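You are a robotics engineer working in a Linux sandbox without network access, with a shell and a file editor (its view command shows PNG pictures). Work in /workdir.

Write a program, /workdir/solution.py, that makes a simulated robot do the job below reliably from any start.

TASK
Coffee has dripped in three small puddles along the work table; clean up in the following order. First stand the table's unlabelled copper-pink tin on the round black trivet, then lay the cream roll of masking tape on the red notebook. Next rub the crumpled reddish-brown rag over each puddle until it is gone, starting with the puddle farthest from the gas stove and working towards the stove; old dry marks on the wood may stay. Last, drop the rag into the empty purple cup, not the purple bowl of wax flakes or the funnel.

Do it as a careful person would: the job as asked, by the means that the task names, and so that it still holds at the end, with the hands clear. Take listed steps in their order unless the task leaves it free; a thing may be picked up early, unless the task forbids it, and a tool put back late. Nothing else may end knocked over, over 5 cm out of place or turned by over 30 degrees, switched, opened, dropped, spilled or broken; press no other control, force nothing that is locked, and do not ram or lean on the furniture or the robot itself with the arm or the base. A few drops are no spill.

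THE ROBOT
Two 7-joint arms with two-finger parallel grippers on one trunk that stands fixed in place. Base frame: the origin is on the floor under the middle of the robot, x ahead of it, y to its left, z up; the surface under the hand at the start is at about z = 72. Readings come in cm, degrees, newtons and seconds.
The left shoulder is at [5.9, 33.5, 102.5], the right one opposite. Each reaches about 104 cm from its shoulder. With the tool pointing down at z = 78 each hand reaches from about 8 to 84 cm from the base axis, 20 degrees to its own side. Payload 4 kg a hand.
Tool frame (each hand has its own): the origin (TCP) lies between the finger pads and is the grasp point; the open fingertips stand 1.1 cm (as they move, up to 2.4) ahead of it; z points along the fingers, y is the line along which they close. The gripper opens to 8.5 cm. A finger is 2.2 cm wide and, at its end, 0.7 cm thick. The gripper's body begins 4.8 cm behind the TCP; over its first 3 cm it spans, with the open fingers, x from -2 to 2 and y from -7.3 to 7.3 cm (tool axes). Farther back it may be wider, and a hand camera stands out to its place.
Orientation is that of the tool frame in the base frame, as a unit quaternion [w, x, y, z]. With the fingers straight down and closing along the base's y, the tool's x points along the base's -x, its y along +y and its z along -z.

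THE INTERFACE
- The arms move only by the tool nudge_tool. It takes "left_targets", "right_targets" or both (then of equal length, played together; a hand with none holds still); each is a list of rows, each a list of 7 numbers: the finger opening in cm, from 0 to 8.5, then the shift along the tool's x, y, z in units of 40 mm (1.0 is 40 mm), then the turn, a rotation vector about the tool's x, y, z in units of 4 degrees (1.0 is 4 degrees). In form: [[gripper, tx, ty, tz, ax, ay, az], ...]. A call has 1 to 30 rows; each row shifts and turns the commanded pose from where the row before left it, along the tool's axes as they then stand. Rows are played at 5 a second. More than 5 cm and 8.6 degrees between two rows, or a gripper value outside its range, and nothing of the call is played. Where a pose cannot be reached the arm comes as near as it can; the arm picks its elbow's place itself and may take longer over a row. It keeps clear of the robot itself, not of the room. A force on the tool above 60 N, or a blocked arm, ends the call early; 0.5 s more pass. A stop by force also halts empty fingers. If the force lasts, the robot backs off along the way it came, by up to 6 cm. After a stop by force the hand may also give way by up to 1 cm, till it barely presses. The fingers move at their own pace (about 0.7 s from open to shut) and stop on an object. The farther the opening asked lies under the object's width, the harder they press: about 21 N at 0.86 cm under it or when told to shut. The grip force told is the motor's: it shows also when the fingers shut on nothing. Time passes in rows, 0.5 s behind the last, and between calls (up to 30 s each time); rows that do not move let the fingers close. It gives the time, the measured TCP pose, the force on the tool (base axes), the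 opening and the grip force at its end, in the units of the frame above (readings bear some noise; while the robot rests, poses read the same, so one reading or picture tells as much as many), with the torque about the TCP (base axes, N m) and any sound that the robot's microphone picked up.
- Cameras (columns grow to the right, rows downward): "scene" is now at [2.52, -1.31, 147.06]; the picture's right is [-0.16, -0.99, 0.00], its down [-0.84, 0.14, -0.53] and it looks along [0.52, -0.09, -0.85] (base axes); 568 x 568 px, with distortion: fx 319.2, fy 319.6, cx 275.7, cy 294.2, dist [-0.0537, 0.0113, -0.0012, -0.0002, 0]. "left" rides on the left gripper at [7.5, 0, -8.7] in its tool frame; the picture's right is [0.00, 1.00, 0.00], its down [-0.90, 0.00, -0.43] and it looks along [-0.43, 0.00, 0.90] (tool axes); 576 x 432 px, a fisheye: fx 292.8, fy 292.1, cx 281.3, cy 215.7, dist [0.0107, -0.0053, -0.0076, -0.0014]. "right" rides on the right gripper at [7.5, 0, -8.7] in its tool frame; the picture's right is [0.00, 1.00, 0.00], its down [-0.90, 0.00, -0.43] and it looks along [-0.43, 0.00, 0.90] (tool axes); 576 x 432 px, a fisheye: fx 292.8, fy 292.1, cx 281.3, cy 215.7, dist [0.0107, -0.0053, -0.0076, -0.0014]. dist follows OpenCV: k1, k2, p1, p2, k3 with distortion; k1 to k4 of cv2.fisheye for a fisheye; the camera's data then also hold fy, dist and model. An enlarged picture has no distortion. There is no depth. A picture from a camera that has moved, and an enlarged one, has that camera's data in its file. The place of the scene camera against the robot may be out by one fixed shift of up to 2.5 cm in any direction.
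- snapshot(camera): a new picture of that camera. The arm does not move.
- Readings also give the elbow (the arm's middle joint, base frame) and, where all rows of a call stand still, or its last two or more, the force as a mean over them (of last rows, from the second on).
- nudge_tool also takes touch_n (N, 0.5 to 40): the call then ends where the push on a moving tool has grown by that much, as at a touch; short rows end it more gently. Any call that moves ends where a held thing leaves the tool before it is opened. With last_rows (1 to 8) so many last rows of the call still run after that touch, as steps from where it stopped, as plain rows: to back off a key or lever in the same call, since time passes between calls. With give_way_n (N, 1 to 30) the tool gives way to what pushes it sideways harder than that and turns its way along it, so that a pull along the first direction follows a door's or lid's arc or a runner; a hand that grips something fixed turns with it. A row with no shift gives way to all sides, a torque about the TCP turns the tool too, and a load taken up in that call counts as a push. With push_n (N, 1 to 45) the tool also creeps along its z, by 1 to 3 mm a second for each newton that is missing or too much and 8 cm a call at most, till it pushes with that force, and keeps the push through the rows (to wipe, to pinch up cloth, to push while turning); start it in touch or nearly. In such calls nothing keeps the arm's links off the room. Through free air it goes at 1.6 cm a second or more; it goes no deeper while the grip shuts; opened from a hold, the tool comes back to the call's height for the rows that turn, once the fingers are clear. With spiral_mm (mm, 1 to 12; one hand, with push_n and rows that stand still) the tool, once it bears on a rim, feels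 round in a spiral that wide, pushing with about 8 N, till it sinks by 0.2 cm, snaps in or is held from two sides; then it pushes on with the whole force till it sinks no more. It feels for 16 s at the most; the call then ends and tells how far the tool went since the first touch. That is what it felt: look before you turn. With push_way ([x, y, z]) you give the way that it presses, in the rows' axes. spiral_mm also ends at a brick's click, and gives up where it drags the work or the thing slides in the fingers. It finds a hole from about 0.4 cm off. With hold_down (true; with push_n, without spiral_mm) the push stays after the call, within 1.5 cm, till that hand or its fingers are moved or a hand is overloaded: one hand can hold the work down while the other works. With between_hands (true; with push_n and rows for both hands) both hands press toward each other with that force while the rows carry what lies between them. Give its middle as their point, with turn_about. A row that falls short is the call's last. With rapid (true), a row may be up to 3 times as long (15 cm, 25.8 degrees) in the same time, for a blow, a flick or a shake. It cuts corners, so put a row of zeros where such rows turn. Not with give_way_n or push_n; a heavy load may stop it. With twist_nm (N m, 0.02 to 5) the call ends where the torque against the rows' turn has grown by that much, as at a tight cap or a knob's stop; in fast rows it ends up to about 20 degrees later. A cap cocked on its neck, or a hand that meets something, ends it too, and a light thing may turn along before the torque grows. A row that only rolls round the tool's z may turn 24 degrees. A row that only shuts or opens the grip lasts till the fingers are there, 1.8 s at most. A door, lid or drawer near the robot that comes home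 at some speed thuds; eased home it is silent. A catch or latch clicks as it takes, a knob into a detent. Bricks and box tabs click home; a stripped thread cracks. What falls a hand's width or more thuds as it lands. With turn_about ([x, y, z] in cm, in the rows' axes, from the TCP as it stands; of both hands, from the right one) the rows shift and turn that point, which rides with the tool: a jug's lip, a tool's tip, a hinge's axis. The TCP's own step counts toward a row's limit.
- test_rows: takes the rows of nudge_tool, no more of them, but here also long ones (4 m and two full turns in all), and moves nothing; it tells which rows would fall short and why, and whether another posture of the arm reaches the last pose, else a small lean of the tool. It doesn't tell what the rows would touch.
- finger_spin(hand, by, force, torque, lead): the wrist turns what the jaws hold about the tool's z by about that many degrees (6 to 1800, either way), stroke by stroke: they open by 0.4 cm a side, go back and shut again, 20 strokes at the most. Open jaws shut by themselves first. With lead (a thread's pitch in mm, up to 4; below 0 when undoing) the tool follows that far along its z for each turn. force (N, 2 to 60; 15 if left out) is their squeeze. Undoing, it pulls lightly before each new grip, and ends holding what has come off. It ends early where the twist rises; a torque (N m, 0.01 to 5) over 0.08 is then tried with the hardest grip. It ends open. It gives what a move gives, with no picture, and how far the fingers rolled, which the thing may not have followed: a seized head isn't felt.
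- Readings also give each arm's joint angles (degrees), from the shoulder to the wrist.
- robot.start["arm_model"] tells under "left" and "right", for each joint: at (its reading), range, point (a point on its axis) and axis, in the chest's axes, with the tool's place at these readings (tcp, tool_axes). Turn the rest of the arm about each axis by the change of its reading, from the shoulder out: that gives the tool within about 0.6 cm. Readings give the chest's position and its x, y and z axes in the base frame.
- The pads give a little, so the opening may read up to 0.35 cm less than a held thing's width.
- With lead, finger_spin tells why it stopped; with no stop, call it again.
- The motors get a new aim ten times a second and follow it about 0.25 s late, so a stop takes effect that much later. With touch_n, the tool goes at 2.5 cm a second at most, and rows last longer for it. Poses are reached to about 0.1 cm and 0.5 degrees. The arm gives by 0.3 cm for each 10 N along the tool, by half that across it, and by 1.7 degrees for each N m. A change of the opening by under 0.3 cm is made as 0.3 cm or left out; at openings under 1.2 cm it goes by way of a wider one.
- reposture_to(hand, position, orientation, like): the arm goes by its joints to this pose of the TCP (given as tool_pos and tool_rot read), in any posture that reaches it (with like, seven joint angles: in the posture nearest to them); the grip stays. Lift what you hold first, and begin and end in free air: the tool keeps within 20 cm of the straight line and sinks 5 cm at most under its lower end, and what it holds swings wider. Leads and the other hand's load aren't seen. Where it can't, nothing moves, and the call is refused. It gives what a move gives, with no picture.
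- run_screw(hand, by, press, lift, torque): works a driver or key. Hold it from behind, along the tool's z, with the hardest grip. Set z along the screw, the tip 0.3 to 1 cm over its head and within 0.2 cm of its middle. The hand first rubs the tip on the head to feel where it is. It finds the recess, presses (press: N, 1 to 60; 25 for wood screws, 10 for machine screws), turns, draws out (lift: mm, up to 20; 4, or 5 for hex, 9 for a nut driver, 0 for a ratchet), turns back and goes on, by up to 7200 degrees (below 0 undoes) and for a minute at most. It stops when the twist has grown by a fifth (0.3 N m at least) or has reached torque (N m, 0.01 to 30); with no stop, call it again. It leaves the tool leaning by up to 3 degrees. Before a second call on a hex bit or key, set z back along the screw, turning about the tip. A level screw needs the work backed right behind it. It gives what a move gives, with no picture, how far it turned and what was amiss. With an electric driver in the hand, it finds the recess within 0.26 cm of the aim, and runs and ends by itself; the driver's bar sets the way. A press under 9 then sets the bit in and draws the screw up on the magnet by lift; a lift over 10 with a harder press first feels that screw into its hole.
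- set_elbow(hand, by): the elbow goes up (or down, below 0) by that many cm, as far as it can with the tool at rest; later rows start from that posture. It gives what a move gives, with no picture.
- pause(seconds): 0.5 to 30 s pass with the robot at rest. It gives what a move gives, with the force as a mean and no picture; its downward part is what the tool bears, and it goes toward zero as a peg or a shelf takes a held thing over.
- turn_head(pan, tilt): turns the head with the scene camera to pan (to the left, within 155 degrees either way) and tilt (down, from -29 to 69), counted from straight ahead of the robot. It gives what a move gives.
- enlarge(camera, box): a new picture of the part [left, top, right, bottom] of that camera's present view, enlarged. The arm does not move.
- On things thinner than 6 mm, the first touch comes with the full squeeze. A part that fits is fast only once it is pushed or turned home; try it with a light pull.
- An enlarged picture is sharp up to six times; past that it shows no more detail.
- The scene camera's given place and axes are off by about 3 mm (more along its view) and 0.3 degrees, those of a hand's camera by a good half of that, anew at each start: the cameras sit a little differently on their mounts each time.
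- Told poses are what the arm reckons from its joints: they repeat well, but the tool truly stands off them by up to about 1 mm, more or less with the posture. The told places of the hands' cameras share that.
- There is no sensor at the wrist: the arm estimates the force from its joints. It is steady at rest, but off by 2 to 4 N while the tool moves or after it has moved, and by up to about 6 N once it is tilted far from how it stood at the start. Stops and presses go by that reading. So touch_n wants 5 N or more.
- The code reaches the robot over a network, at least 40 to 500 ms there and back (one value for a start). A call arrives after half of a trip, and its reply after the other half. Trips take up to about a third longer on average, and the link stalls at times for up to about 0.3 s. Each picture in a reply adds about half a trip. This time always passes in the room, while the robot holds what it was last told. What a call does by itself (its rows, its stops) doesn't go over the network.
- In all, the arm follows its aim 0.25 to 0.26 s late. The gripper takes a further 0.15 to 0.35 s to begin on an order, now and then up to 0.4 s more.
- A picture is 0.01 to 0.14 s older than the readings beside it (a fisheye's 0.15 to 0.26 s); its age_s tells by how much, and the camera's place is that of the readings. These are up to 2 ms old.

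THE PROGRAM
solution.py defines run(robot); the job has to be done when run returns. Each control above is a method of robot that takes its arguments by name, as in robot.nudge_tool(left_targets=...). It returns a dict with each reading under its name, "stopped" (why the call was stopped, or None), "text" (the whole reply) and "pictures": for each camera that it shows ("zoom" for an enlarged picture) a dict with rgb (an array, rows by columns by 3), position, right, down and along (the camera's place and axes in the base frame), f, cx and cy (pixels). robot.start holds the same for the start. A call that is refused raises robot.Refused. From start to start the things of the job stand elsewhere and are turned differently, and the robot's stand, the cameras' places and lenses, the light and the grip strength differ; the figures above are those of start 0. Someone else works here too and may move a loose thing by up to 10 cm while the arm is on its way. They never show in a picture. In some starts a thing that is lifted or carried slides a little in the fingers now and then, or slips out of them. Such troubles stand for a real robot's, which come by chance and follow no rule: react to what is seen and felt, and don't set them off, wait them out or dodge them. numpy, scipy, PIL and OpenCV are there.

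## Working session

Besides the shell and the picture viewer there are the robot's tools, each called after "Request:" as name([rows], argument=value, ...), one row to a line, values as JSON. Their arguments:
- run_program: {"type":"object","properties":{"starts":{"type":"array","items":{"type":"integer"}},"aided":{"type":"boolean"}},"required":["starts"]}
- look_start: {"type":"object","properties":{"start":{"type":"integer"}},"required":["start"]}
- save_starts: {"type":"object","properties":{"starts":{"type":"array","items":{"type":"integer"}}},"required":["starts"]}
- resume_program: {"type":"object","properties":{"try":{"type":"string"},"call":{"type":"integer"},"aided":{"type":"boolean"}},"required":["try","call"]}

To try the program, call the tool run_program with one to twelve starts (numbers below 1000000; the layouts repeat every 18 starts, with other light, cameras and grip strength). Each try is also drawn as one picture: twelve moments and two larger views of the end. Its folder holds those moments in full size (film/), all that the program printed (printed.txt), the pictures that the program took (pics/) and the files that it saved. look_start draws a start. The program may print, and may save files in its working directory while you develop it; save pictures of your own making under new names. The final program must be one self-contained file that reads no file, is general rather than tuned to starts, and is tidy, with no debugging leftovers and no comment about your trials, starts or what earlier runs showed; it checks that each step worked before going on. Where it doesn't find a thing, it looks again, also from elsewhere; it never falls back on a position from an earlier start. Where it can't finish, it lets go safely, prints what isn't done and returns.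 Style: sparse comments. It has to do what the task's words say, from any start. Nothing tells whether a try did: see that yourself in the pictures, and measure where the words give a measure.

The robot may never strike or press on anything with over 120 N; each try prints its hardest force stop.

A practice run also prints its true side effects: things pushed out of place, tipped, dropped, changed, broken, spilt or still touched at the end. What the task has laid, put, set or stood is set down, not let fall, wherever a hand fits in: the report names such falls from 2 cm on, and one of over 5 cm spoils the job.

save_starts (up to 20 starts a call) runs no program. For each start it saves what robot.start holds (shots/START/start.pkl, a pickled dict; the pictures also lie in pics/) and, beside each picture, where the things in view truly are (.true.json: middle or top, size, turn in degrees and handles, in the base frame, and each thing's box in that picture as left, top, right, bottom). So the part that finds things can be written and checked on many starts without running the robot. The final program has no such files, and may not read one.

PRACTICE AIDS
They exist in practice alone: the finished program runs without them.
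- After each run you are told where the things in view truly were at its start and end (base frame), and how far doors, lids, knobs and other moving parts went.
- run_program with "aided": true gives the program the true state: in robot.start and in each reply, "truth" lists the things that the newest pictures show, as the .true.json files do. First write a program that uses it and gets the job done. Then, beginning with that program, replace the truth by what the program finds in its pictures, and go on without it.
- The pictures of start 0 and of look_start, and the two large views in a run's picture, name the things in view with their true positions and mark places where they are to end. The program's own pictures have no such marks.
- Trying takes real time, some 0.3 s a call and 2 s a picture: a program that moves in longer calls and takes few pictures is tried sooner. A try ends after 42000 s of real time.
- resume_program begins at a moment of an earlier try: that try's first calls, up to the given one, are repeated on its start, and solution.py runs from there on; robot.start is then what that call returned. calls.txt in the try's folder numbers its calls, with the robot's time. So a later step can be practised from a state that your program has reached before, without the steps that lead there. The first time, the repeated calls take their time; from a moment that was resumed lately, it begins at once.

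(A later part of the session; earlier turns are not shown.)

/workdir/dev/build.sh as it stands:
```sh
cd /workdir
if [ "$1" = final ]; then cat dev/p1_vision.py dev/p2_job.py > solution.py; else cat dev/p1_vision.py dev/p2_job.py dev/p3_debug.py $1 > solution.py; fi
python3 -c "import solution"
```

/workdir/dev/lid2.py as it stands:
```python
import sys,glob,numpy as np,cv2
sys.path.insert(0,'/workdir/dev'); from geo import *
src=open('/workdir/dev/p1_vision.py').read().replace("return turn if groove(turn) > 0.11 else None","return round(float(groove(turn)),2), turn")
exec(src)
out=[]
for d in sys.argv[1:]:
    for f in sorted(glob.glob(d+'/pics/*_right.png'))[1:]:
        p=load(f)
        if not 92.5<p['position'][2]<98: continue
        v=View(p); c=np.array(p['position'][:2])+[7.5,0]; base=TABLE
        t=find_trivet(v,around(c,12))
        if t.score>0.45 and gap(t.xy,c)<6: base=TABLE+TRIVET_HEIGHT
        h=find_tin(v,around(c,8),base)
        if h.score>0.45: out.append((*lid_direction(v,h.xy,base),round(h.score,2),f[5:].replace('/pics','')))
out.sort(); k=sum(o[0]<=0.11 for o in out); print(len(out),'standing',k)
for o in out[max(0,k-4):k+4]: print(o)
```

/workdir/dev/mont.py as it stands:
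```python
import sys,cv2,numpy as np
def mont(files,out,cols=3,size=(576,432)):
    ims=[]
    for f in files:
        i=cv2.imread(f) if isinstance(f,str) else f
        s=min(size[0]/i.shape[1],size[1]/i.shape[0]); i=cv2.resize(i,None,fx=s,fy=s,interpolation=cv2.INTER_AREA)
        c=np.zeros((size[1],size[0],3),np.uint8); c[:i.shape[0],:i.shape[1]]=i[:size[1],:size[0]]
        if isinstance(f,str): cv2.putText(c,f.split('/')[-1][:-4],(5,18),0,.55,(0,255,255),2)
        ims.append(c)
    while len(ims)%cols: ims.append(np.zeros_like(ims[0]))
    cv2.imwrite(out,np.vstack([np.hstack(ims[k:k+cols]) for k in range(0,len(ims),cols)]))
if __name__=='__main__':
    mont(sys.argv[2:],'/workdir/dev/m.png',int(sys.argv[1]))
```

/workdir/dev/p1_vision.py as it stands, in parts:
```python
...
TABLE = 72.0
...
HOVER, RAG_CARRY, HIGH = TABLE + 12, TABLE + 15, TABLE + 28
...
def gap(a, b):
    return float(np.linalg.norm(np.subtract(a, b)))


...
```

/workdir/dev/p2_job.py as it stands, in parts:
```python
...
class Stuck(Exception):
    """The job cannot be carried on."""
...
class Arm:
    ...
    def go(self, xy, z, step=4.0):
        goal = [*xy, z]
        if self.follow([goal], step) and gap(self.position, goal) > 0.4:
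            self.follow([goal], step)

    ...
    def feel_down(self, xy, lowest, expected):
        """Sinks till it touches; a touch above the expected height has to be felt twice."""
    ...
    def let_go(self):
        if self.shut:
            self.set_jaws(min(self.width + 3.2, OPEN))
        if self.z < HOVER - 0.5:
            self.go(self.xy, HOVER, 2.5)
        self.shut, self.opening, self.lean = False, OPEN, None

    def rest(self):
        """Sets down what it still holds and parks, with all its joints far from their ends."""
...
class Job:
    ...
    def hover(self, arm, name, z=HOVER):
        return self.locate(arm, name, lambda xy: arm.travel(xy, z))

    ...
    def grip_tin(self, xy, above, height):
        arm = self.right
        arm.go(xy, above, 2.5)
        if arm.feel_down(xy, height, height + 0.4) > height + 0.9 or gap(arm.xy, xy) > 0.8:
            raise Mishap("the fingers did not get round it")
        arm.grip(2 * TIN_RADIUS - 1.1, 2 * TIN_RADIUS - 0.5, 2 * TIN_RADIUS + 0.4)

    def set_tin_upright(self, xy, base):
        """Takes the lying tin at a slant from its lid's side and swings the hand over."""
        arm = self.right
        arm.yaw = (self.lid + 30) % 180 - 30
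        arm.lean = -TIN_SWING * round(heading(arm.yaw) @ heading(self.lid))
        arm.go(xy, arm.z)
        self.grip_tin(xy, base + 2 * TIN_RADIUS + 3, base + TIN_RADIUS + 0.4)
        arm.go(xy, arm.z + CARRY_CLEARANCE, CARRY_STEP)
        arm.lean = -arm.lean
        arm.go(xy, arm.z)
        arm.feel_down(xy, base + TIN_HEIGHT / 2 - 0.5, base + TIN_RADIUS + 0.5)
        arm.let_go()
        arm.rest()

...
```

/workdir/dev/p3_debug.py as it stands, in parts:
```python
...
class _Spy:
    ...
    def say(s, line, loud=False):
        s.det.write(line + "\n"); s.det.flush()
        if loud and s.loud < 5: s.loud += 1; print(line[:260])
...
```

Request:
run_program(starts=[1,4,7,0,6,3], aided=true)

```text
start 1: the program ran to its end; ended at 104 s after 64 calls; force stops 0; side effects: none; picture: runs/018_start1/film.png
truly, at the start (base frame, cm): empty tin middle [33.0, -3.0, 74.7], turned -90.0 degrees; trivet top [32.3, -24.5, 73.8], turned -152.0 degrees; masking tape roll middle [33.0, 20.0, 72.9], turned -90.0 degrees; notebook middle [63.8, 1.0, 72.3], turned -76.0 degrees; rag middle [50.0, 15.1, 72.8], its own corners [[45.5, 18.7, 72.5], [46.6, 11.7, 72.0], [54.0, 11.6, 72.5], [54.1, 18.4, 72.6]], 62% lying open; plastic cup middle [48.7, 37.0, 74.8], turned -64.0 degrees; strip of masking tape middle [36.9, 21.3, 72.9], turned 108.0 degrees; tin lid middle [33.0, -3.0, 76.9], turned -90.0 degrees; crumpled tissue middle [60.5, 37.4, 72.9], its own corners [[57.8, 41.0, 72.6], [58.4, 34.7, 72.0], [63.2, 34.4, 72.0], [62.6, 39.9, 72.1]], 61% lying open; scale power button middle [70.7, 21.7, 74.4], slid to -0.0 (shut 0.0, open 0.1); scale tare button middle [71.0, 20.0, 74.4], slid to -0.0 (shut 0.0, open 0.1); scale light button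 middle [71.2, 18.3, 74.4], slid to -0.0 (shut 0.0, open 0.1); lighter middle [69.4, 41.8, 72.6], turned -60.0 degrees; wooden stick middle [78.4, 30.3, 76.5], turned -108.0 degrees; trivet middle [32.3, -24.5, 72.9], turned -152.0 degrees; paper tissue middle [66.5, 6.3, 72.0], its own corners [[59.3, 7.6, 72.0], [64.7, -0.8, 72.0], [73.7, 4.9, 72.0], [68.3, 13.3, 72.0]], 100% lying open
truly, at the end (base frame, cm): empty tin middle [32.5, -24.5, 76.5], turned -101.0 degrees; trivet top [32.3, -24.5, 73.8], turned -152.0 degrees; masking tape roll middle [33.0, 20.0, 72.9], turned -90.0 degrees; notebook middle [63.8, 1.0, 72.3], turned -76.0 degrees; rag middle [50.0, 15.1, 72.8], its own corners [[45.5, 18.7, 72.5], [46.6, 11.7, 72.0], [54.0, 11.6, 72.5], [54.1, 18.4, 72.6]], 62% lying open; plastic cup middle [48.7, 37.0, 74.8], turned -64.0 degrees; tin lid middle [32.5, -24.5, 78.7], turned -101.0 degrees; strip of masking tape middle [36.9, 21.3, 72.9], turned 108.0 degrees; crumpled tissue middle [60.5, 37.4, 72.9], its own corners [[57.8, 41.0, 72.6], [58.4, 34.7, 72.0], [63.2, 34.4, 72.0], [62.6, 39.9, 72.1]], 61% lying open; trivet middle [32.3, -24.5, 72.9], turned -152.0 degrees; fresh tissue middle [57.9, -25.0, 72.1], its own corners [[53.1, -19.5, 72.1], [52.0, -29.4, 72.0], [62.3, -30.5, 72.0], [63.2, -20.6, 72.0]], 100% lying open; tape label middle [48.0, -60.2, 72.2], turned -99.0 degrees; tape label middle [51.2, -60.2, 72.3], turned -86.0 degrees; tape label middle [54.4, -60.2, 72.2], turned -79.0 degrees; tongs middle [66.5, -52.5, 73.5], turned 4.0 degrees; lighter middle [69.4, 41.8, 72.6], turned -60.0 degrees
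truly, parts that move: scale power button slides from 0 (shut) to 1 (open) mm: -0 at the start, -0 to -0 on the way, -0 at the end; scale tare button slides from 0 (shut) to 1 (open) mm: -0 at the start, -0 to -0 on the way, -0 at the end; scale light button slides from 0 (shut) to 1 (open) mm: -0 at the start, -0 to -0 on the way, -0 at the end; notebook cover turns from 0 (shut) to 178 (open) degrees: -0 at the start, -0 to -0 on the way, -0 at the end; lighter button slides from 0 (shut) to 4 (open) mm: -0 at the start, -0 to -0 on the way, -0 at the end
INJECTED drop of tin at [32.64 -6.08 80.17]
Going for the tin again, as it slipped out of the fingers.
Going for the tin again, as the grip missed it.
Done: tin on the trivet
Stopped, as practice ends here. Not done: tape on the notebook, puddles wiped, rag in the cup, last check

start 4: the program ran to its end; ended at 226 s after 119 calls; force stops 0; side effects: empty rose tipped; picture: runs/018_start4/film.png
truly, at the start (base frame, cm): empty tin middle [38.0, -13.0, 74.7], turned -90.0 degrees; trivet top [40.2, -36.4, 73.8], turned -133.0 degrees; masking tape roll middle [38.0, 10.0, 72.9], turned -90.0 degrees; notebook middle [68.8, -9.0, 72.3], turned -76.0 degrees; rag middle [55.0, 5.1, 72.8], its own corners [[50.5, 8.7, 72.5], [51.6, 1.7, 72.0], [59.0, 1.6, 72.5], [59.0, 8.4, 72.6]], 62% lying open; plastic cup middle [56.6, 40.2, 74.8], turned 56.0 degrees; tin lid middle [38.0, -13.0, 76.9], turned -90.0 degrees; strip of masking tape middle [41.9, 11.3, 72.9], turned 108.0 degrees; trivet middle [40.2, -36.4, 72.9], turned -133.0 degrees; spoon middle [64.0, -23.5, 72.9], turned 6.0 degrees; fresh tissue middle [62.9, -35.0, 72.1], its own corners [[58.0, -29.5, 72.1], [57.0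, -39.4, 72.0], [67.3, -40.5, 72.0], [68.2, -30.6, 72.0]], 100% lying open; crumpled tissue middle [65.5, 27.4, 72.9], its own corners [[62.8, 31.0, 72.6], [63.4, 24.7, 72.0], [68.2, 24.4, 72.0], [67.6, 29.9, 72.1]], 61% lying open; notebook cover middle [68.8, -9.0, 72.6], turned to -0.0 degrees (shut 0.0, open 178.0); tin lid middle [79.5, -35.0, 76.9], turned -50.0 degrees
truly, at the end (base frame, cm): empty tin middle [33.6, -19.4, 75.3], turned 19.0 degrees; trivet top [40.2, -36.4, 73.8], turned -133.0 degrees; masking tape roll middle [38.0, 10.0, 72.9], turned -90.0 degrees; notebook middle [68.8, -9.0, 72.3], turned -76.0 degrees; rag middle [55.0, 5.1, 72.8], its own corners [[50.5, 8.7, 72.5], [51.6, 1.7, 72.0], [59.0, 1.6, 72.5], [59.0, 8.4, 72.6]], 62% lying open; plastic cup middle [56.6, 40.2, 74.8], turned 56.0 degrees; trivet middle [40.2, -36.4, 72.9], turned -133.0 degrees; tin lid middle [34.3, -21.5, 75.3], turned 19.0 degrees; fresh tissue middle [62.9, -35.0, 72.1], its own corners [[58.0, -29.5, 72.1], [57.0, -39.4, 72.0], [67.3, -40.5, 72.0], [68.2, -30.6, 72.0]], 100% lying open; crumpled tissue middle [65.5, 27.4, 72.9], its own corners [[62.8, 31.0, 72.6], [63.4, 24.7, 72.0], [68.2, 24.4, 72.0], [67.6, 29.9, 72.1]], 61% lying open; strip of masking tape middle [41.9, 11.3, 72.9], turned 108.0 degrees; spoon middle [64.0, -23.5, 72.9], turned 6.0 degrees; lighter middle [74.4, 31.8, 72.6], turned -60.0 degrees; tin lid middle [75.5, 39.6, 72.6], turned -90.0 degrees; tape label middle [53.0, -70.2, 72.2], turned -99.0 degrees; tin lid middle [79.5, -35.0, 76.9], turned -50.0 degrees
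truly, parts that move: notebook cover turns from 0 (shut) to 178 (open) degrees: -0 at the start, -0 to -0 on the way, -0 at the end
INJECTED drop of tin at [ 38.45 -18.42  79.83]
Going for the tin again, as it slipped out of the fingers.
#22 t=42.8 r [33.33, -19.77, 86.06] F[-0.2, -1.1, -1.2] w=8.51 g=0.1 q=[-26, 119, -151, 129, 70, 117, 175]   ['right hand out of reach, approached as far as the arm can: row 14 (row 14: joint 6, 7 at its end (1 is at the shoulder); short by 0.1 cm and 6.0 degr
#23 t=43.9 r [33.15, -19.76, 85.97] F[-0.7, -1.3, 0.2] w=8.51 g=0.0 q=[-26, 119, -150, 130, 70, 117, 175]   ['right hand out of reach, approached as far as the arm can: row 1 (row 1: joint 6, 7 at its end (1 is at the shoulder); short by 2.1 cm and 7.0 degrees
#24 t=45.0 r [33.05, -19.64, 85.97] F[-1.0, -1.8, 0.1] w=8.51 g=0.0 q=[-26, 119, -150, 129, 70, 117, 175]   ['right hand out of reach, approached as far as the arm can: row 1 (row 1: joint 6, 7 at its end (1 is at the shoulder); short by 2.1 cm and 7.0 degrees
#25 t=46.2 r [32.88, -19.56, 85.65] F[0.0, -1.6, 1.5] w=8.51 g=0.0 q=[-26, 119, -150, 130, 71, 117, 175] {'touch_n': 6}  ['right hand out of reach, approached as far as the arm can: row 2 (row 2: joint 6, 7 at its end (1 is at the shoulder); short by 0.6 cm an
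Going for the tin again, as the fingers did not get round it.
#32 t=62.0 r [33.2, -19.8, 85.99] F[-2.8, -0.5, -0.3] w=8.51 g=0.1 q=[-26, 119, -151, 130, 70, 117, 175]   ['right hand out of reach, approached as far as the arm can: row 14 (row 14: joint 6, 7 at its end (1 is at the shoulder); short by 0.1 cm and 6.0 degree
Going for the tin again, as the fingers did not get round it.
Going for the tin again, as the fingers did not get round it.
Going for the tin again, as the fingers did not get round it.
Going for the tin again, as the fingers did not get round it.
Going for the tin again, as the fingers did not get round it.
Going for the tin again, as the fingers did not get round it.
Going for the tin again, as the fingers did not get round it.
Going for the tin again, as the fingers did not get round it.
Stopped, as too many attempts with the tin went wrong. Not done: tin on the trivet, tape on the notebook, puddles wiped, rag in the cup, last check

start 7: the program ran to its end; ended at 56 s after 39 calls; force stops 0; side effects: empty rose tipped; picture: runs/018_start7/film.png
truly, at the start (base frame, cm): empty tin middle [38.0, -8.0, 74.7], turned -90.0 degrees; trivet top [39.8, -33.2, 73.8], turned -154.0 degrees; masking tape roll middle [38.0, 15.0, 72.9], turned -90.0 degrees; notebook middle [68.8, -4.0, 72.3], turned -76.0 degrees; rag middle [55.0, 10.1, 72.8], its own corners [[50.5, 13.7, 72.5], [51.6, 6.7, 72.0], [59.0, 6.6, 72.5], [59.1, 13.4, 72.6]], 62% lying open; plastic cup middle [54.2, 32.0, 74.8], turned -136.0 degrees; tin lid middle [38.0, -8.0, 76.9], turned -90.0 degrees; trivet middle [39.8, -33.2, 72.9], turned -154.0 degrees; strip of masking tape middle [41.9, 16.3, 72.9], turned 108.0 degrees; fresh tissue middle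 [62.9, -30.0, 72.1], its own corners [[58.1, -24.5, 72.1], [57.0, -34.4, 72.0], [67.3, -35.5, 72.0], [68.2, -25.6, 72.0]], 100% lying open; spoon middle [64.0, -18.5, 72.9], turned 6.0 degrees; crumpled tissue middle [65.5, 32.4, 72.9], its own corners [[62.8, 36.0, 72.6], [63.4, 29.7, 72.0], [68.2, 29.4, 72.0], [67.6, 34.9, 72.1]], 61% lying open; notebook cover middle [68.8, -4.0, 72.6], turned to -0.0 degrees (shut 0.0, open 178.0); tin lid middle [79.5, -30.0, 76.9], turned -50.0 degrees; scale power button middle [75.7, 16.7, 74.4], slid to -0.0 (shut 0.0, open 0.1); scale tare button middle [76.0, 15.0, 74.4], slid to -0.0 (shut 0.0, open 0.1)
truly, at the end (base frame, cm): empty tin middle [39.7, -33.5, 77.1], turned 91.0 degrees; trivet top [39.8, -33.2, 73.8], turned -154.0 degrees; masking tape roll middle [38.0, 15.0, 72.9], turned -90.0 degrees; notebook middle [68.8, -4.0, 72.3], turned -76.0 degrees; rag middle [55.0, 10.1, 72.8], its own corners [[50.5, 13.7, 72.5], [51.6, 6.7, 72.0], [59.0, 6.6, 72.5], [59.1, 13.4, 72.6]], 62% lying open; plastic cup middle [54.2, 32.0, 74.8], turned -136.0 degrees; tin lid middle [37.4, -33.5, 77.1], turned 91.0 degrees; trivet middle [39.8, -33.2, 72.9], turned -154.0 degrees; strip of masking tape middle [41.9, 16.3, 72.9], turned 108.0 degrees; crumpled tissue middle [65.5, 32.4, 72.9], its own corners [[62.8, 36.0, 72.6], [63.4, 29.7, 72.0], [68.2, 29.4, 72.0], [67.6, 34.9, 72.1]], 61% lying open; fresh tissue middle [62.9, -30.0, 72.1], its own corners [[58.1, -24.5, 72.1], [57.0, -34.4, 72.0], [67.3, -35.5, 72.0], [68.2, -25.6, 72.0]], 100% lying open; tape label middle [53.0, -65.2, 72.2], turned -99.0 degrees; tape label middle [56.2, -65.2, 72.3], turned -86.0 degrees; tape label middle [59.4, -65.2, 72.2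], turned -79.0 degrees; lighter middle [74.4, 36.8, 72.6], turned -60.0 degrees; tongs middle [71.5, -57.5, 73.5], turned 4.0 degrees
truly, parts that move: notebook cover turns from 0 (shut) to 178 (open) degrees: -0 at the start, -0 to -0 on the way, -0 at the end; scale power button slides from 0 (shut) to 1 (open) mm: -0 at the start, -0 to -0 on the way, -0 at the end; scale tare button slides from 0 (shut) to 1 (open) mm: -0 at the start, -0 to -0 on the way, -0 at the end
INJECTED drop of tin at [ 38.54 -14.94  79.76]
Going for the tin again, as it slipped out of the fingers.
Done: tin on the trivet
Stopped, as practice ends here. Not done: tape on the notebook, puddles wiped, rag in the cup, last check

start 0: the program ran to its end; ended at 116 s after 55 calls; force stops 0; side effects: none; picture: runs/018_start0/film.png
truly, at the start (base frame, cm): empty tin middle [38.0, -3.0, 74.7], turned -90.0 degrees; trivet top [33.6, -41.2, 73.8], turned -164.0 degrees; masking tape roll middle [38.0, 20.0, 72.9], turned -90.0 degrees; notebook middle [68.8, 1.0, 72.3], turned -76.0 degrees; rag middle [55.0, 15.1, 72.8], its own corners [[50.5, 18.7, 72.5], [51.6, 11.7, 72.0], [59.0, 11.6, 72.5], [59.1, 18.4, 72.6]], 62% lying open; plastic cup middle [53.6, 30.9, 74.8], turned 169.0 degrees; tin lid middle [38.0, -3.0, 76.9], turned -90.0 degrees; fresh tissue middle [62.9, -25.0, 72.1], its own corners [[58.1, -19.5, 72.1], [57.0, -29.4, 72.0], [67.3, -30.5, 72.0], [68.2, -20.6, 72.0]], 100% lying open; spoon middle [64.0, -13.5, 72.9], turned 6.0 degrees; strip of masking tape middle [41.9, 21.3, 72.9], turned 108.0 degrees; tin lid middle [79.5, -25.0, 76.9], turned -50.0 degrees; notebook cover middle [68.8, 1.0, 72.6], turned to -0.0 degrees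 (shut 0.0, open 178.0); crumpled tissue middle [65.5, 37.4, 72.9], its own corners [[62.8, 41.0, 72.6], [63.4, 34.7, 72.0], [68.2, 34.4, 72.0], [67.6, 39.9, 72.1]], 61% lying open; empty tin middle [79.5, -25.0, 74.7], turned -50.0 degrees; scale power button middle [75.7, 21.7, 74.4], slid to -0.0 (shut 0.0, open 0.1); scale tare button middle [76.0, 20.0, 74.4], slid to -0.0 (shut 0.0, open 0.1)
truly, at the end (base frame, cm): empty tin middle [33.6, -41.2, 76.5], turned -83.0 degrees; trivet top [33.6, -41.2, 73.8], turned -164.0 degrees; masking tape roll middle [38.0, 20.0, 72.9], turned -90.0 degrees; notebook middle [68.8, 1.0, 72.3], turned -76.0 degrees; rag middle [55.0, 15.1, 72.8], its own corners [[50.5, 18.7, 72.5], [51.6, 11.7, 72.0], [59.0, 11.6, 72.5], [59.1, 18.4, 72.6]], 62% lying open; plastic cup middle [53.6, 30.9, 74.8], turned 169.0 degrees; tin lid middle [33.6, -41.2, 78.7], turned -83.0 degrees; trivet middle [33.6, -41.2, 72.9], turned -164.0 degrees; strip of masking tape middle [41.9, 21.3, 72.9], turned 108.0 degrees; crumpled tissue middle [65.5, 37.4, 72.9], its own corners [[62.8, 41.0, 72.6], [63.4, 34.7, 72.0], [68.2, 34.4, 72.0], [67.6, 39.9, 72.1]], 61% lying open; tape label middle [53.0, -60.2, 72.2], turned -99.0 degrees; tape label middle [56.2, -60.2, 72.3], turned -86.0 degrees; fresh tissue middle [62.9, -25.0, 72.1], its own corners [[58.1, -19.5, 72.1], [57.0, -29.4, 72.0], [67.3, -30.5, 72.0], [68.2, -20.6, 72.0]], 100% lying open; tape label middle [59.4, -60.2, 72.2], turned -79.0 degrees; tongs middle [71.5, -52.5, 73.5], turned 4.0 degrees; lighter middle [74.4, 41.8, 72.6], turned -60.0 degrees
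truly, parts that move: notebook cover turns from 0 (shut) to 178 (open) degrees: -0 at the start, -0 to -0 on the way, -0 at the end; scale power button slides from 0 (shut) to 1 (open) mm: -0 at the start, -0 to -0 on the way, -0 at the end; scale tare button slides from 0 (shut) to 1 (open) mm: -0 at the start, -0 to -0 on the way, -0 at the end; lighter button slides from 0 (shut) to 4 (open) mm: -0 at the start, -0 to -0 on the way, -0 at the end
LAID the tin on its side at [ 38.2 -13. ]
#27 t=62.3 r [38.4, -12.99, 78.07] F[1.1, 0.1, -1.3] w=6.52 g=17.6 q=[-39, 93, -94, 130, 92, 63, 175]   ['right hand out of reach, approached as far as the arm can: row 10 (row 10: joint 7 at its end (1 is at the shoulder); short by 0.1 cm and 7.0 degrees)']
Done: tin on the trivet
Stopped, as practice ends here. Not done: tape on the notebook, puddles wiped, rag in the cup, last check

start 6: the program ran to its end; ended at 76 s after 47 calls; force stops 0; side effects: none; picture: runs/018_start6/film.png
truly, at the start (base frame, cm): empty tin middle [38.0, -13.0, 74.7], turned -90.0 degrees; trivet top [39.7, -39.6, 73.8], turned -156.0 degrees; masking tape roll middle [38.0, 10.0, 72.9], turned -90.0 degrees; notebook middle [68.8, -9.0, 72.3], turned -76.0 degrees; rag middle [55.0, 5.1, 72.8], its own corners [[50.5, 8.7, 72.5], [51.6, 1.7, 72.0], [59.0, 1.6, 72.5], [59.0, 8.4, 72.6]], 62% lying open; plastic cup middle [54.5, 29.2, 74.8], turned -39.0 degrees; tin lid middle [38.0, -13.0, 76.9], turned -90.0 degrees; trivet middle [39.7, -39.6, 72.9], turned -156.0 degrees; spoon middle [64.0, -23.5, 72.9], turned 6.0 degrees; fresh tissue middle [62.9, -35.0, 72.1], its own corners [[58.0, -29.5, 72.1], [57.0, -39.4, 72.0], [67.3, -40.5, 72.0], [68.2,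 -30.6, 72.0]], 100% lying open; strip of masking tape middle [41.9, 11.3, 72.9], turned 108.0 degrees; notebook cover middle [68.8, -9.0, 72.6], turned to -0.0 degrees (shut 0.0, open 178.0); tin lid middle [79.5, -35.0, 76.9], turned -50.0 degrees; paper tissue middle [71.5, -3.7, 72.0], its own corners [[64.3, -2.4, 72.0], [69.7, -10.8, 72.0], [78.7, -5.1, 72.0], [73.3, 3.3, 72.0]], 100% lying open; crumpled tissue middle [65.5, 27.4, 72.9], its own corners [[62.8, 31.0, 72.6], [63.4, 24.7, 72.0], [68.2, 24.4, 72.0], [67.6, 29.9, 72.1]], 61% lying open; empty tin middle [79.5, -35.0, 74.7], turned -50.0 degrees
truly, at the end (base frame, cm): empty tin middle [39.8, -39.5, 76.5], turned -90.0 degrees; trivet top [39.7, -39.6, 73.8], turned -156.0 degrees; masking tape roll middle [38.0, 10.0, 72.9], turned -90.0 degrees; notebook middle [68.8, -9.0, 72.3], turned -76.0 degrees; rag middle [55.0, 5.1, 72.8], its own corners [[50.5, 8.7, 72.5], [51.6, 1.7, 72.0], [59.0, 1.6, 72.5], [59.0, 8.4, 72.6]], 62% lying open; plastic cup middle [54.5, 29.2, 74.8], turned -39.0 degrees; tin lid middle [39.8, -39.5, 78.7], turned -90.0 degrees; trivet middle [39.7, -39.6, 72.9], turned -156.0 degrees; fresh tissue middle [62.9, -35.0, 72.1], its own corners [[58.0, -29.5, 72.1], [57.0, -39.4, 72.0], [67.3, -40.5, 72.0], [68.2, -30.6, 72.0]], 100% lying open; crumpled tissue middle [65.5, 27.4, 72.9], its own corners [[62.8, 31.0, 72.6], [63.4, 24.7, 72.0], [68.2, 24.4, 72.0], [67.6, 29.9, 72.1]], 61% lying open; strip of masking tape middle [41.9, 11.3, 72.9], turned 108.0 degrees; spoon middle [64.0, -23.5, 72.9], turned 6.0 degrees; lighter middle [74.4, 31.8, 72.6], turned -60.0 degrees; tin lid middle [75.5, 39.6, 72.6], turned -90.0 degrees; tape label middle [53.0, -70.2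, 72.2], turned -99.0 degrees; tin lid middle [79.5, -35.0, 76.9], turned -50.0 degrees
truly, parts that move: notebook cover turns from 0 (shut) to 178 (open) degrees: -0 at the start, -0 to -0 on the way, -0 at the end
#11 t=26.4 r [39.44, -16.48, 79.96] F[0.2, 0.9, -1.1] w=6.67 g=39.9 q=[-20, 113, -130, 124, 90, 116, 175]   ['right hand out of reach, approached as far as the arm can: row 9 (row 9: joint 6, 7 at its end (1 is at the shoulder); short by 0.4 cm and 6.0 degrees
#12 t=27.2 r [39.35, -16.55, 79.96] F[0.9, 1.6, -0.6] w=6.67 g=40.0 q=[-20, 114, -131, 124, 91, 117, 175]   ['right hand out of reach, approached as far as the arm can: row 1 (row 1: joint 6, 7 at its end (1 is at the shoulder); short by 0.4 cm and 7.0 degrees
#13 t=28.1 r [39.36, -16.54, 79.96] F[1.0, 1.6, -0.6] w=6.67 g=40.1 q=[-20, 114, -131, 124, 90, 117, 175]   ['right hand out of reach, approached as far as the arm can: row 1 (row 1: joint 6, 7 at its end (1 is at the shoulder); short by 0.2 cm and 7.0 degrees
#14 t=28.9 r [39.36, -16.54, 79.96] F[0.9, 1.6, -0.6] w=6.67 g=40.0 q=[-20, 114, -131, 124, 90, 117, 175]   ['right hand out of reach, approached as far as the arm can: row 1 (row 1: joint 6, 7 at its end (1 is at the shoulder); short by 0.2 cm and 7.0 degrees
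#15 t=29.8 r [39.36, -16.54, 79.96] F[1.0, 1.6, -0.6] w=6.67 g=40.4 q=[-20, 114, -131, 124, 90, 117, 175] {'touch_n': 6}  ['right hand out of reach, approached as far as the arm can: row 1 (row 1: joint 6, 7 at its end (1 is at the shoulder); short by 0.4 cm a
LAID the tin on its side at [ 40.  -17.8]
Done: tin on the trivet
Stopped, as practice ends here. Not done: tape on the notebook, puddles wiped, rag in the cup, last check

start 3: the program crashed; ended at 20 s after 8 calls; force stops 0; side effects: none; picture: runs/018_start3/film.png
truly, at the start (base frame, cm): empty tin middle [33.0, -13.0, 74.7], turned -90.0 degrees; trivet top [32.2, -39.4, 73.8], turned -119.0 degrees; masking tape roll middle [33.0, 10.0, 72.9], turned -90.0 degrees; notebook middle [63.8, -9.0, 72.3], turned -76.0 degrees; rag middle [50.0, 5.1, 72.8], its own corners [[45.5, 8.7, 72.5], [46.6, 1.7, 72.0], [54.0, 1.6, 72.5], [54.0, 8.4, 72.6]], 62% lying open; plastic cup middle [48.6, 34.0, 74.8], turned 168.0 degrees; tin lid middle [33.0, -13.0, 76.9], turned -90.0 degrees; crumpled tissue middle [60.5, 27.4, 72.9], its own corners [[57.8, 31.0, 72.6], [58.4, 24.7, 72.0], [63.2, 24.4, 72.0], [62.6, 29.9, 72.1]], 61% lying open; strip of masking tape middle [36.9, 11.3, 72.9], turned 108.0 degrees; scale power button middle [70.7, 11.7, 74.4], slid to -0.0 (shut 0.0, open 0.1); scale tare button middle [71.0, 10.0, 74.4], slid to -0.0 (shut 0.0, open 0.1); scale light button middle [71.2, 8.3, 74.4], slid to -0.0 (shut 0.0, open 0.1); wooden stick middle [78.4, 20.3, 76.5], turned -108.0 degrees; kitchen scale middle [76.9, 13.9, 74.1], turned -83.0 degrees; lighter middle [69.4, 31.8, 72.6], turned -60.0 degrees; paper tissue middle [66.5, -3.7, 72.0], its own corners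 [[59.3, -2.4, 72.0], [64.7, -10.8, 72.0], [73.7, -5.1, 72.0], [68.3, 3.3, 72.0]], 100% lying open
truly, at the end (base frame, cm): empty tin middle [33.0, -13.0, 74.7], turned -90.0 degrees; trivet top [32.1, -37.9, 73.8], turned -120.0 degrees; masking tape roll middle [33.0, 10.0, 72.9], turned -90.0 degrees; notebook middle [63.8, -9.0, 72.3], turned -76.0 degrees; rag middle [50.0, 5.1, 72.8], its own corners [[45.5, 8.7, 72.5], [46.6, 1.7, 72.0], [54.0, 1.6, 72.5], [54.0, 8.4, 72.6]], 62% lying open; plastic cup middle [48.6, 34.0, 74.8], turned 168.0 degrees; tin lid middle [33.0, -13.0, 76.9], turned -90.0 degrees; strip of masking tape middle [36.9, 11.3, 72.9], turned 108.0 degrees; trivet middle [32.1, -37.9, 72.9], turned -120.0 degrees; spoon middle [59.0, -23.5, 72.9], turned 6.0 degrees; notebook cover middle [63.8, -9.0, 72.6], turned to -0.0 degrees (shut 0.0, open 178.0); crumpled tissue middle [60.5, 27.4, 72.9], its own corners [[57.8, 31.0, 72.6], [58.4, 24.7, 72.0], [63.2, 24.4, 72.0], [62.6, 29.9, 72.1]], 61% lying open; fresh tissue middle [57.9, -35.0, 72.1], its own corners [[53.0, -29.5, 72.1], [52.0, -39.4, 72.0], [62.3, -40.5, 72.0], [63.2, -30.6, 72.0]], 100% lying open; paper tissue middle [66.5, -3.7, 72.0], its own corners [[59.3, -2.4, 72.0], [64.7, -10.8, 72.0], [73.7, -5.1, 72.0], [68.3, 3.3, 72.0]], 100% lying open; lighter middle [69.4, 31.8, 72.6], turned -60.0 degrees; tin lid middle [70.5, 39.6, 72.6], turned -90.0 degrees
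truly, parts that move: scale power button slides from 0 (shut) to 1 (open) mm: -0 at the start, -0 to -0 on the way, -0 at the end; scale tare button slides from 0 (shut) to 1 (open) mm: -0 at the start, -0 to -0 on the way, -0 at the end; scale light button slides from 0 (shut) to 1 (open) mm: -0 at the start, -0 to -0 on the way, -0 at the end; notebook cover turns from 0 (shut) to 178 (open) degrees: -0 at the start, -0 to -0 on the way, -0 at the end
#8 t=19.9 r [33.23, -13.04, 79.77] F[-1.8, 0.9, 1.1] w=8.53 g=0.1 q=[-29, 125, -131, 139, 93, 103, 175] {'touch_n': 6}  ['right hand out of reach, approached as far as the arm can: row 5 (row 5: joint 2, 7 at its end (1 is at the shoulder); short by 0.5 cm and
Traceback (most recent call last):
  File "solution.py", line 964, in run
    _run2(robot)
    ~~~~~^^^^^^^
  File "solution.py", line 894, in run
    _run(spy)
    ~~~~^^^^^
  File "solution.py", line 836, in run
    steps[0][1]()
    ~~~~~~~~~~~^^
  File "solution.py", line 915, in stand
    arm.go(xy, arm.z); job.grip_tin(xy, TABLE + 9, TABLE + 3.0)
                       ~~~~~~~~~~~~^^^^^^^^^^^^^^^^^^^^^^^^^^^^
  File "solution.py", line 614, in grip_tin
    raise Mishap("the fingers did not get round it")
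<run_path>.Mishap: the fingers did not get round it
```

```bash
cd /workdir && wc -l dev/p1_vision.py dev/p2_job.py; grep -n "lid_direction\|see tin" runs/018_start7/detail.txt runs/018_start1/detail.txt runs/018_start0/detail.txt | grep -v "#0" | cut -c1-140; python3 dev/lid2.py runs/018*; ls runs/018_start7/pics/*right.png; python3 dev/mont.py 2 $(ls runs/018_start7/pics/*right.png | tail -n +3) $(ls runs/018_start1/pics/*right.png | sed -n 3p)
```

```text
  306 dev/p1_vision.py
  535 dev/p2_job.py
  841 total
runs/018_start7/detail.txt:23:   #5 see tin [38.1 -8.1] score 0.95 true [38.0, -8.0, 74.7] err 0.15
runs/018_start7/detail.txt:25:   #5 lid_direction None
runs/018_start7/detail.txt:39:   #19 see tin [ 43. -17.] score 0.72 true [42.7, -17.0, 75.3] err 0.32
runs/018_start7/detail.txt:41:   #21 see tin [ 42.7 -17. ] score 0.70 true [42.7, -17.0, 75.3] err 0.03
runs/018_start7/detail.txt:43:   #21 lid_direction None
runs/018_start7/detail.txt:56:   #34 see tin [ 39.9 -33.6] score 0.69 true [39.7, -33.5, 77.1] err 0.25
runs/018_start7/detail.txt:58:   #34 lid_direction None
runs/018_start1/detail.txt:23:   #5 see tin [32.8 -2.9] score 0.96 true [33.0, -3.0, 74.7] err 0.22
runs/018_start1/detail.txt:25:   #5 lid_direction None
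runs/018_start1/detail.txt:40:   #20 see tin [33.4 -7.4] score 0.78 true [33.8, -7.5, 75.3] err 0.38
runs/018_start1/detail.txt:42:   #20 lid_direction None
runs/018_start1/detail.txt:53:   #31 see tin [33.4 -7.2] score 0.76 true [33.8, -7.4, 75.3] err 0.45
runs/018_start1/detail.txt:55:   #31 lid_direction 90
runs/018_start1/detail.txt:70:   #46 see tin [33.  -6.4] score 0.97 true [33.4, -6.5, 74.7] err 0.40
runs/018_start1/detail.txt:72:   #46 lid_direction None
runs/018_start1/detail.txt:85:   #59 see tin [ 32.2 -24.4] score 0.91 true [32.5, -24.5, 76.5] err 0.29
runs/018_start1/detail.txt:87:   #59 lid_direction None
runs/018_start0/detail.txt:23:   #5 see tin [38.2 -3. ] score 0.97 true [38.0, -3.0, 74.7] err 0.20
runs/018_start0/detail.txt:39:   #21 see tin [ 38.7 -13.2] score 0.75 true [38.8, -13.2, 75.3] err 0.11
runs/018_start0/detail.txt:41:   #21 lid_direction 87
runs/018_start0/detail.txt:56:   #36 see tin [ 38.9 -12.4] score 0.96 true [38.8, -12.4, 74.7] err 0.11
runs/018_start0/detail.txt:58:   #36 lid_direction None
runs/018_start0/detail.txt:72:   #50 see tin [ 33.7 -41.1] score 0.96 true [33.6, -41.2, 76.5] err 0.11
runs/018_start0/detail.txt:74:   #50 lid_direction None
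31 standing 17
(0.0, 174, 0.97, '018_start0/007_right.png')
(0.01, -78, 0.68, '018_start7/042_right.png')
(0.01, 9, 0.95, '018_start1/007_right.png')
(0.03, 108, 0.78, '018_start1/025_right.png')
(0.14, 90, 0.75, '018_start0/029_right.png')
(0.17, 90, 0.76, '018_start1/040_right.png')
(0.43, -69, 0.69, '018_start4/025_right.png')
(0.49, -72, 0.71, '018_start4/143_right.png')
runs/018_start7/pics/000_right.png
runs/018_start7/pics/007_right.png
runs/018_start7/pics/024_right.png
runs/018_start7/pics/027_right.png
runs/018_start7/pics/034_right.png
runs/018_start7/pics/042_right.png
```

View /workdir/dev/m.png

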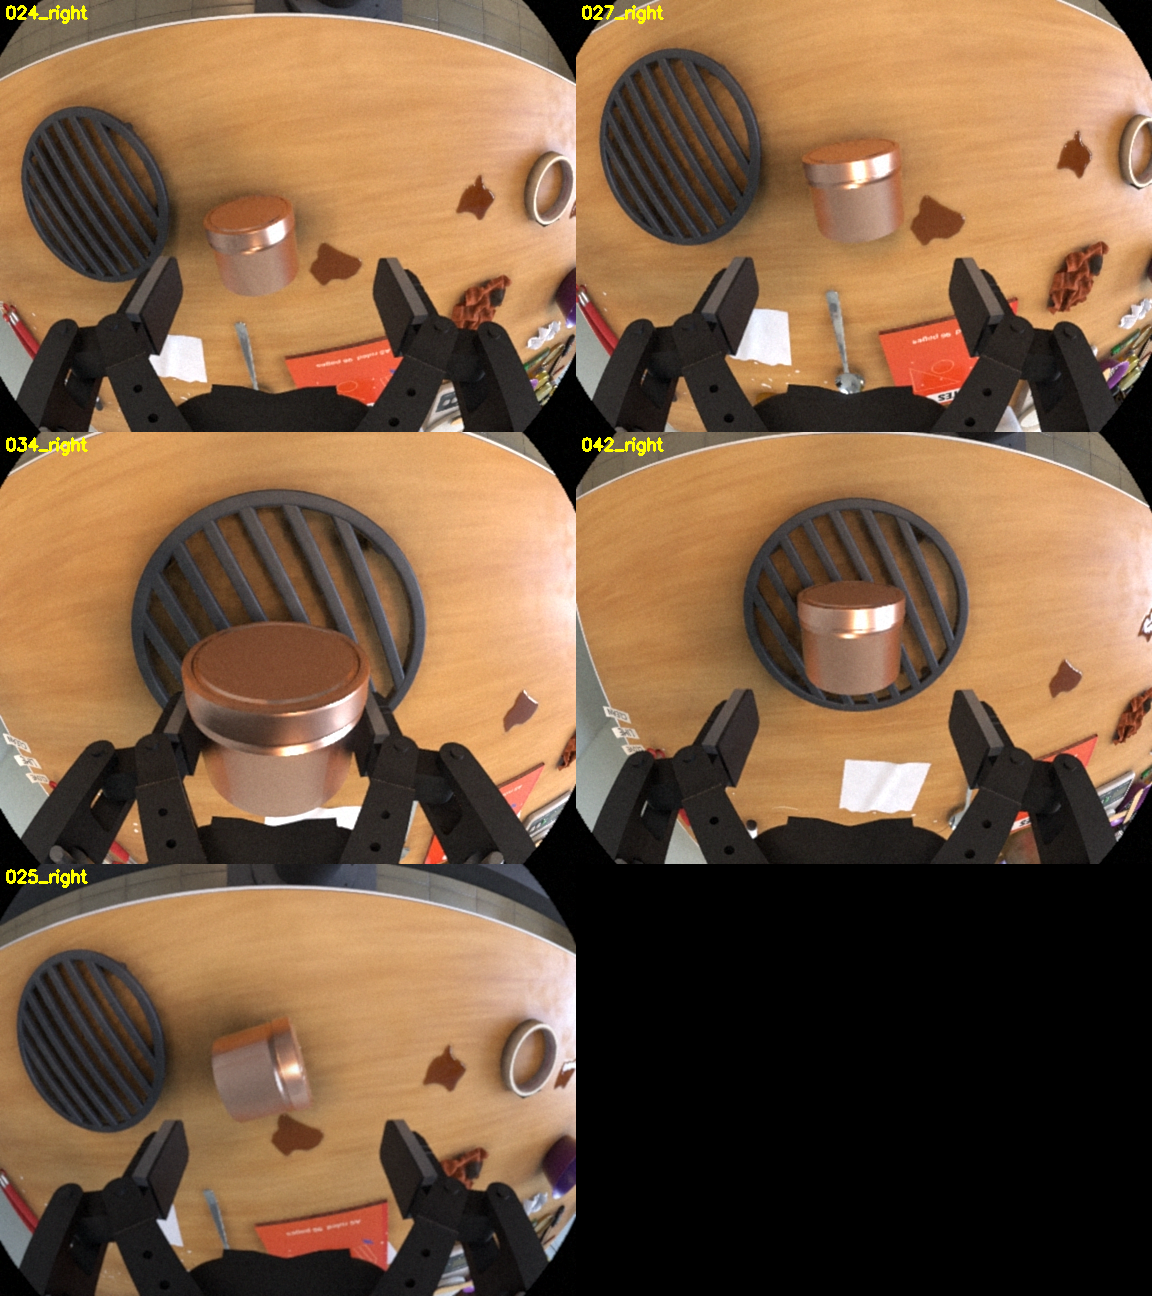

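```bash
cd /workdir && sed -i 's/arm.yaw = (self.lid + 30) % 180 - 30/arm.yaw = (self.lid + 150) % 180 - 150/' dev/p2_job.py && cat > dev/t_roll.py <<'E'


def _truth(job):
    T = job.robot.truth
    at = lambda n: min((np.array(t["centre"]) for t in T if t["name"] == n), key=lambda p: p[0])
    b = at("empty tin")
    try: l = at("tin lid")
    except ValueError: return b[:2], None
    return b[:2], (float(np.degrees(np.arctan2(l[1] - b[1], l[0] - b[0]))) if gap(l, b) < 3 else None)
def _collect(job):
    arm = job.right; job.hover(arm, "tin", HOVER + 2); xy = job.places["tin"]
    arm.yaw, arm.lean = -90, -40
    arm.go(xy, arm.z); job.grip_tin(xy, TABLE + 9, TABLE + 3.0)
    arm.go(xy, TABLE + 8); xy = np.array([42.0, xy[1] - 1])
    arm.lean = 45; arm.go(xy, arm.z)
    arm.feel_down(xy, TABLE + 2.5, TABLE + 6); arm.let_go(); job.places["tin"] = xy; arm.rest()
    lid = -90
    for k in range(10):
        job.hover(arm, "tin", HOVER + 2)
        xy, seen = _truth(job)
        lid = lid if seen is None else seen
        job.robot.say(f"LID {job.robot.n} {xy[0]} {xy[1]} {lid}")
        arm.yaw = (lid + 170) % 180 - 170
        arm.go(xy, arm.z); job.grip_tin(xy, TABLE + 9, TABLE + 4.0)
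        arm.go(xy, arm.z + 1); arm.yaw += 37; lid += 37; arm.go(xy, arm.z)
        arm.feel_down(xy, TABLE + 2.5, TABLE + 6); arm.let_go()
        if arm.yaw < -120: arm.yaw = -80; arm.go(xy, arm.z)
    raise Stuck("practice ends here")
def _safe(job):
    try: _collect(job)
    except Mishap as e: raise Stuck(str(e))
Job.stand_tin = _safe
E
bash dev/build.sh dev/t_roll.py
```

```text
(no output)
```

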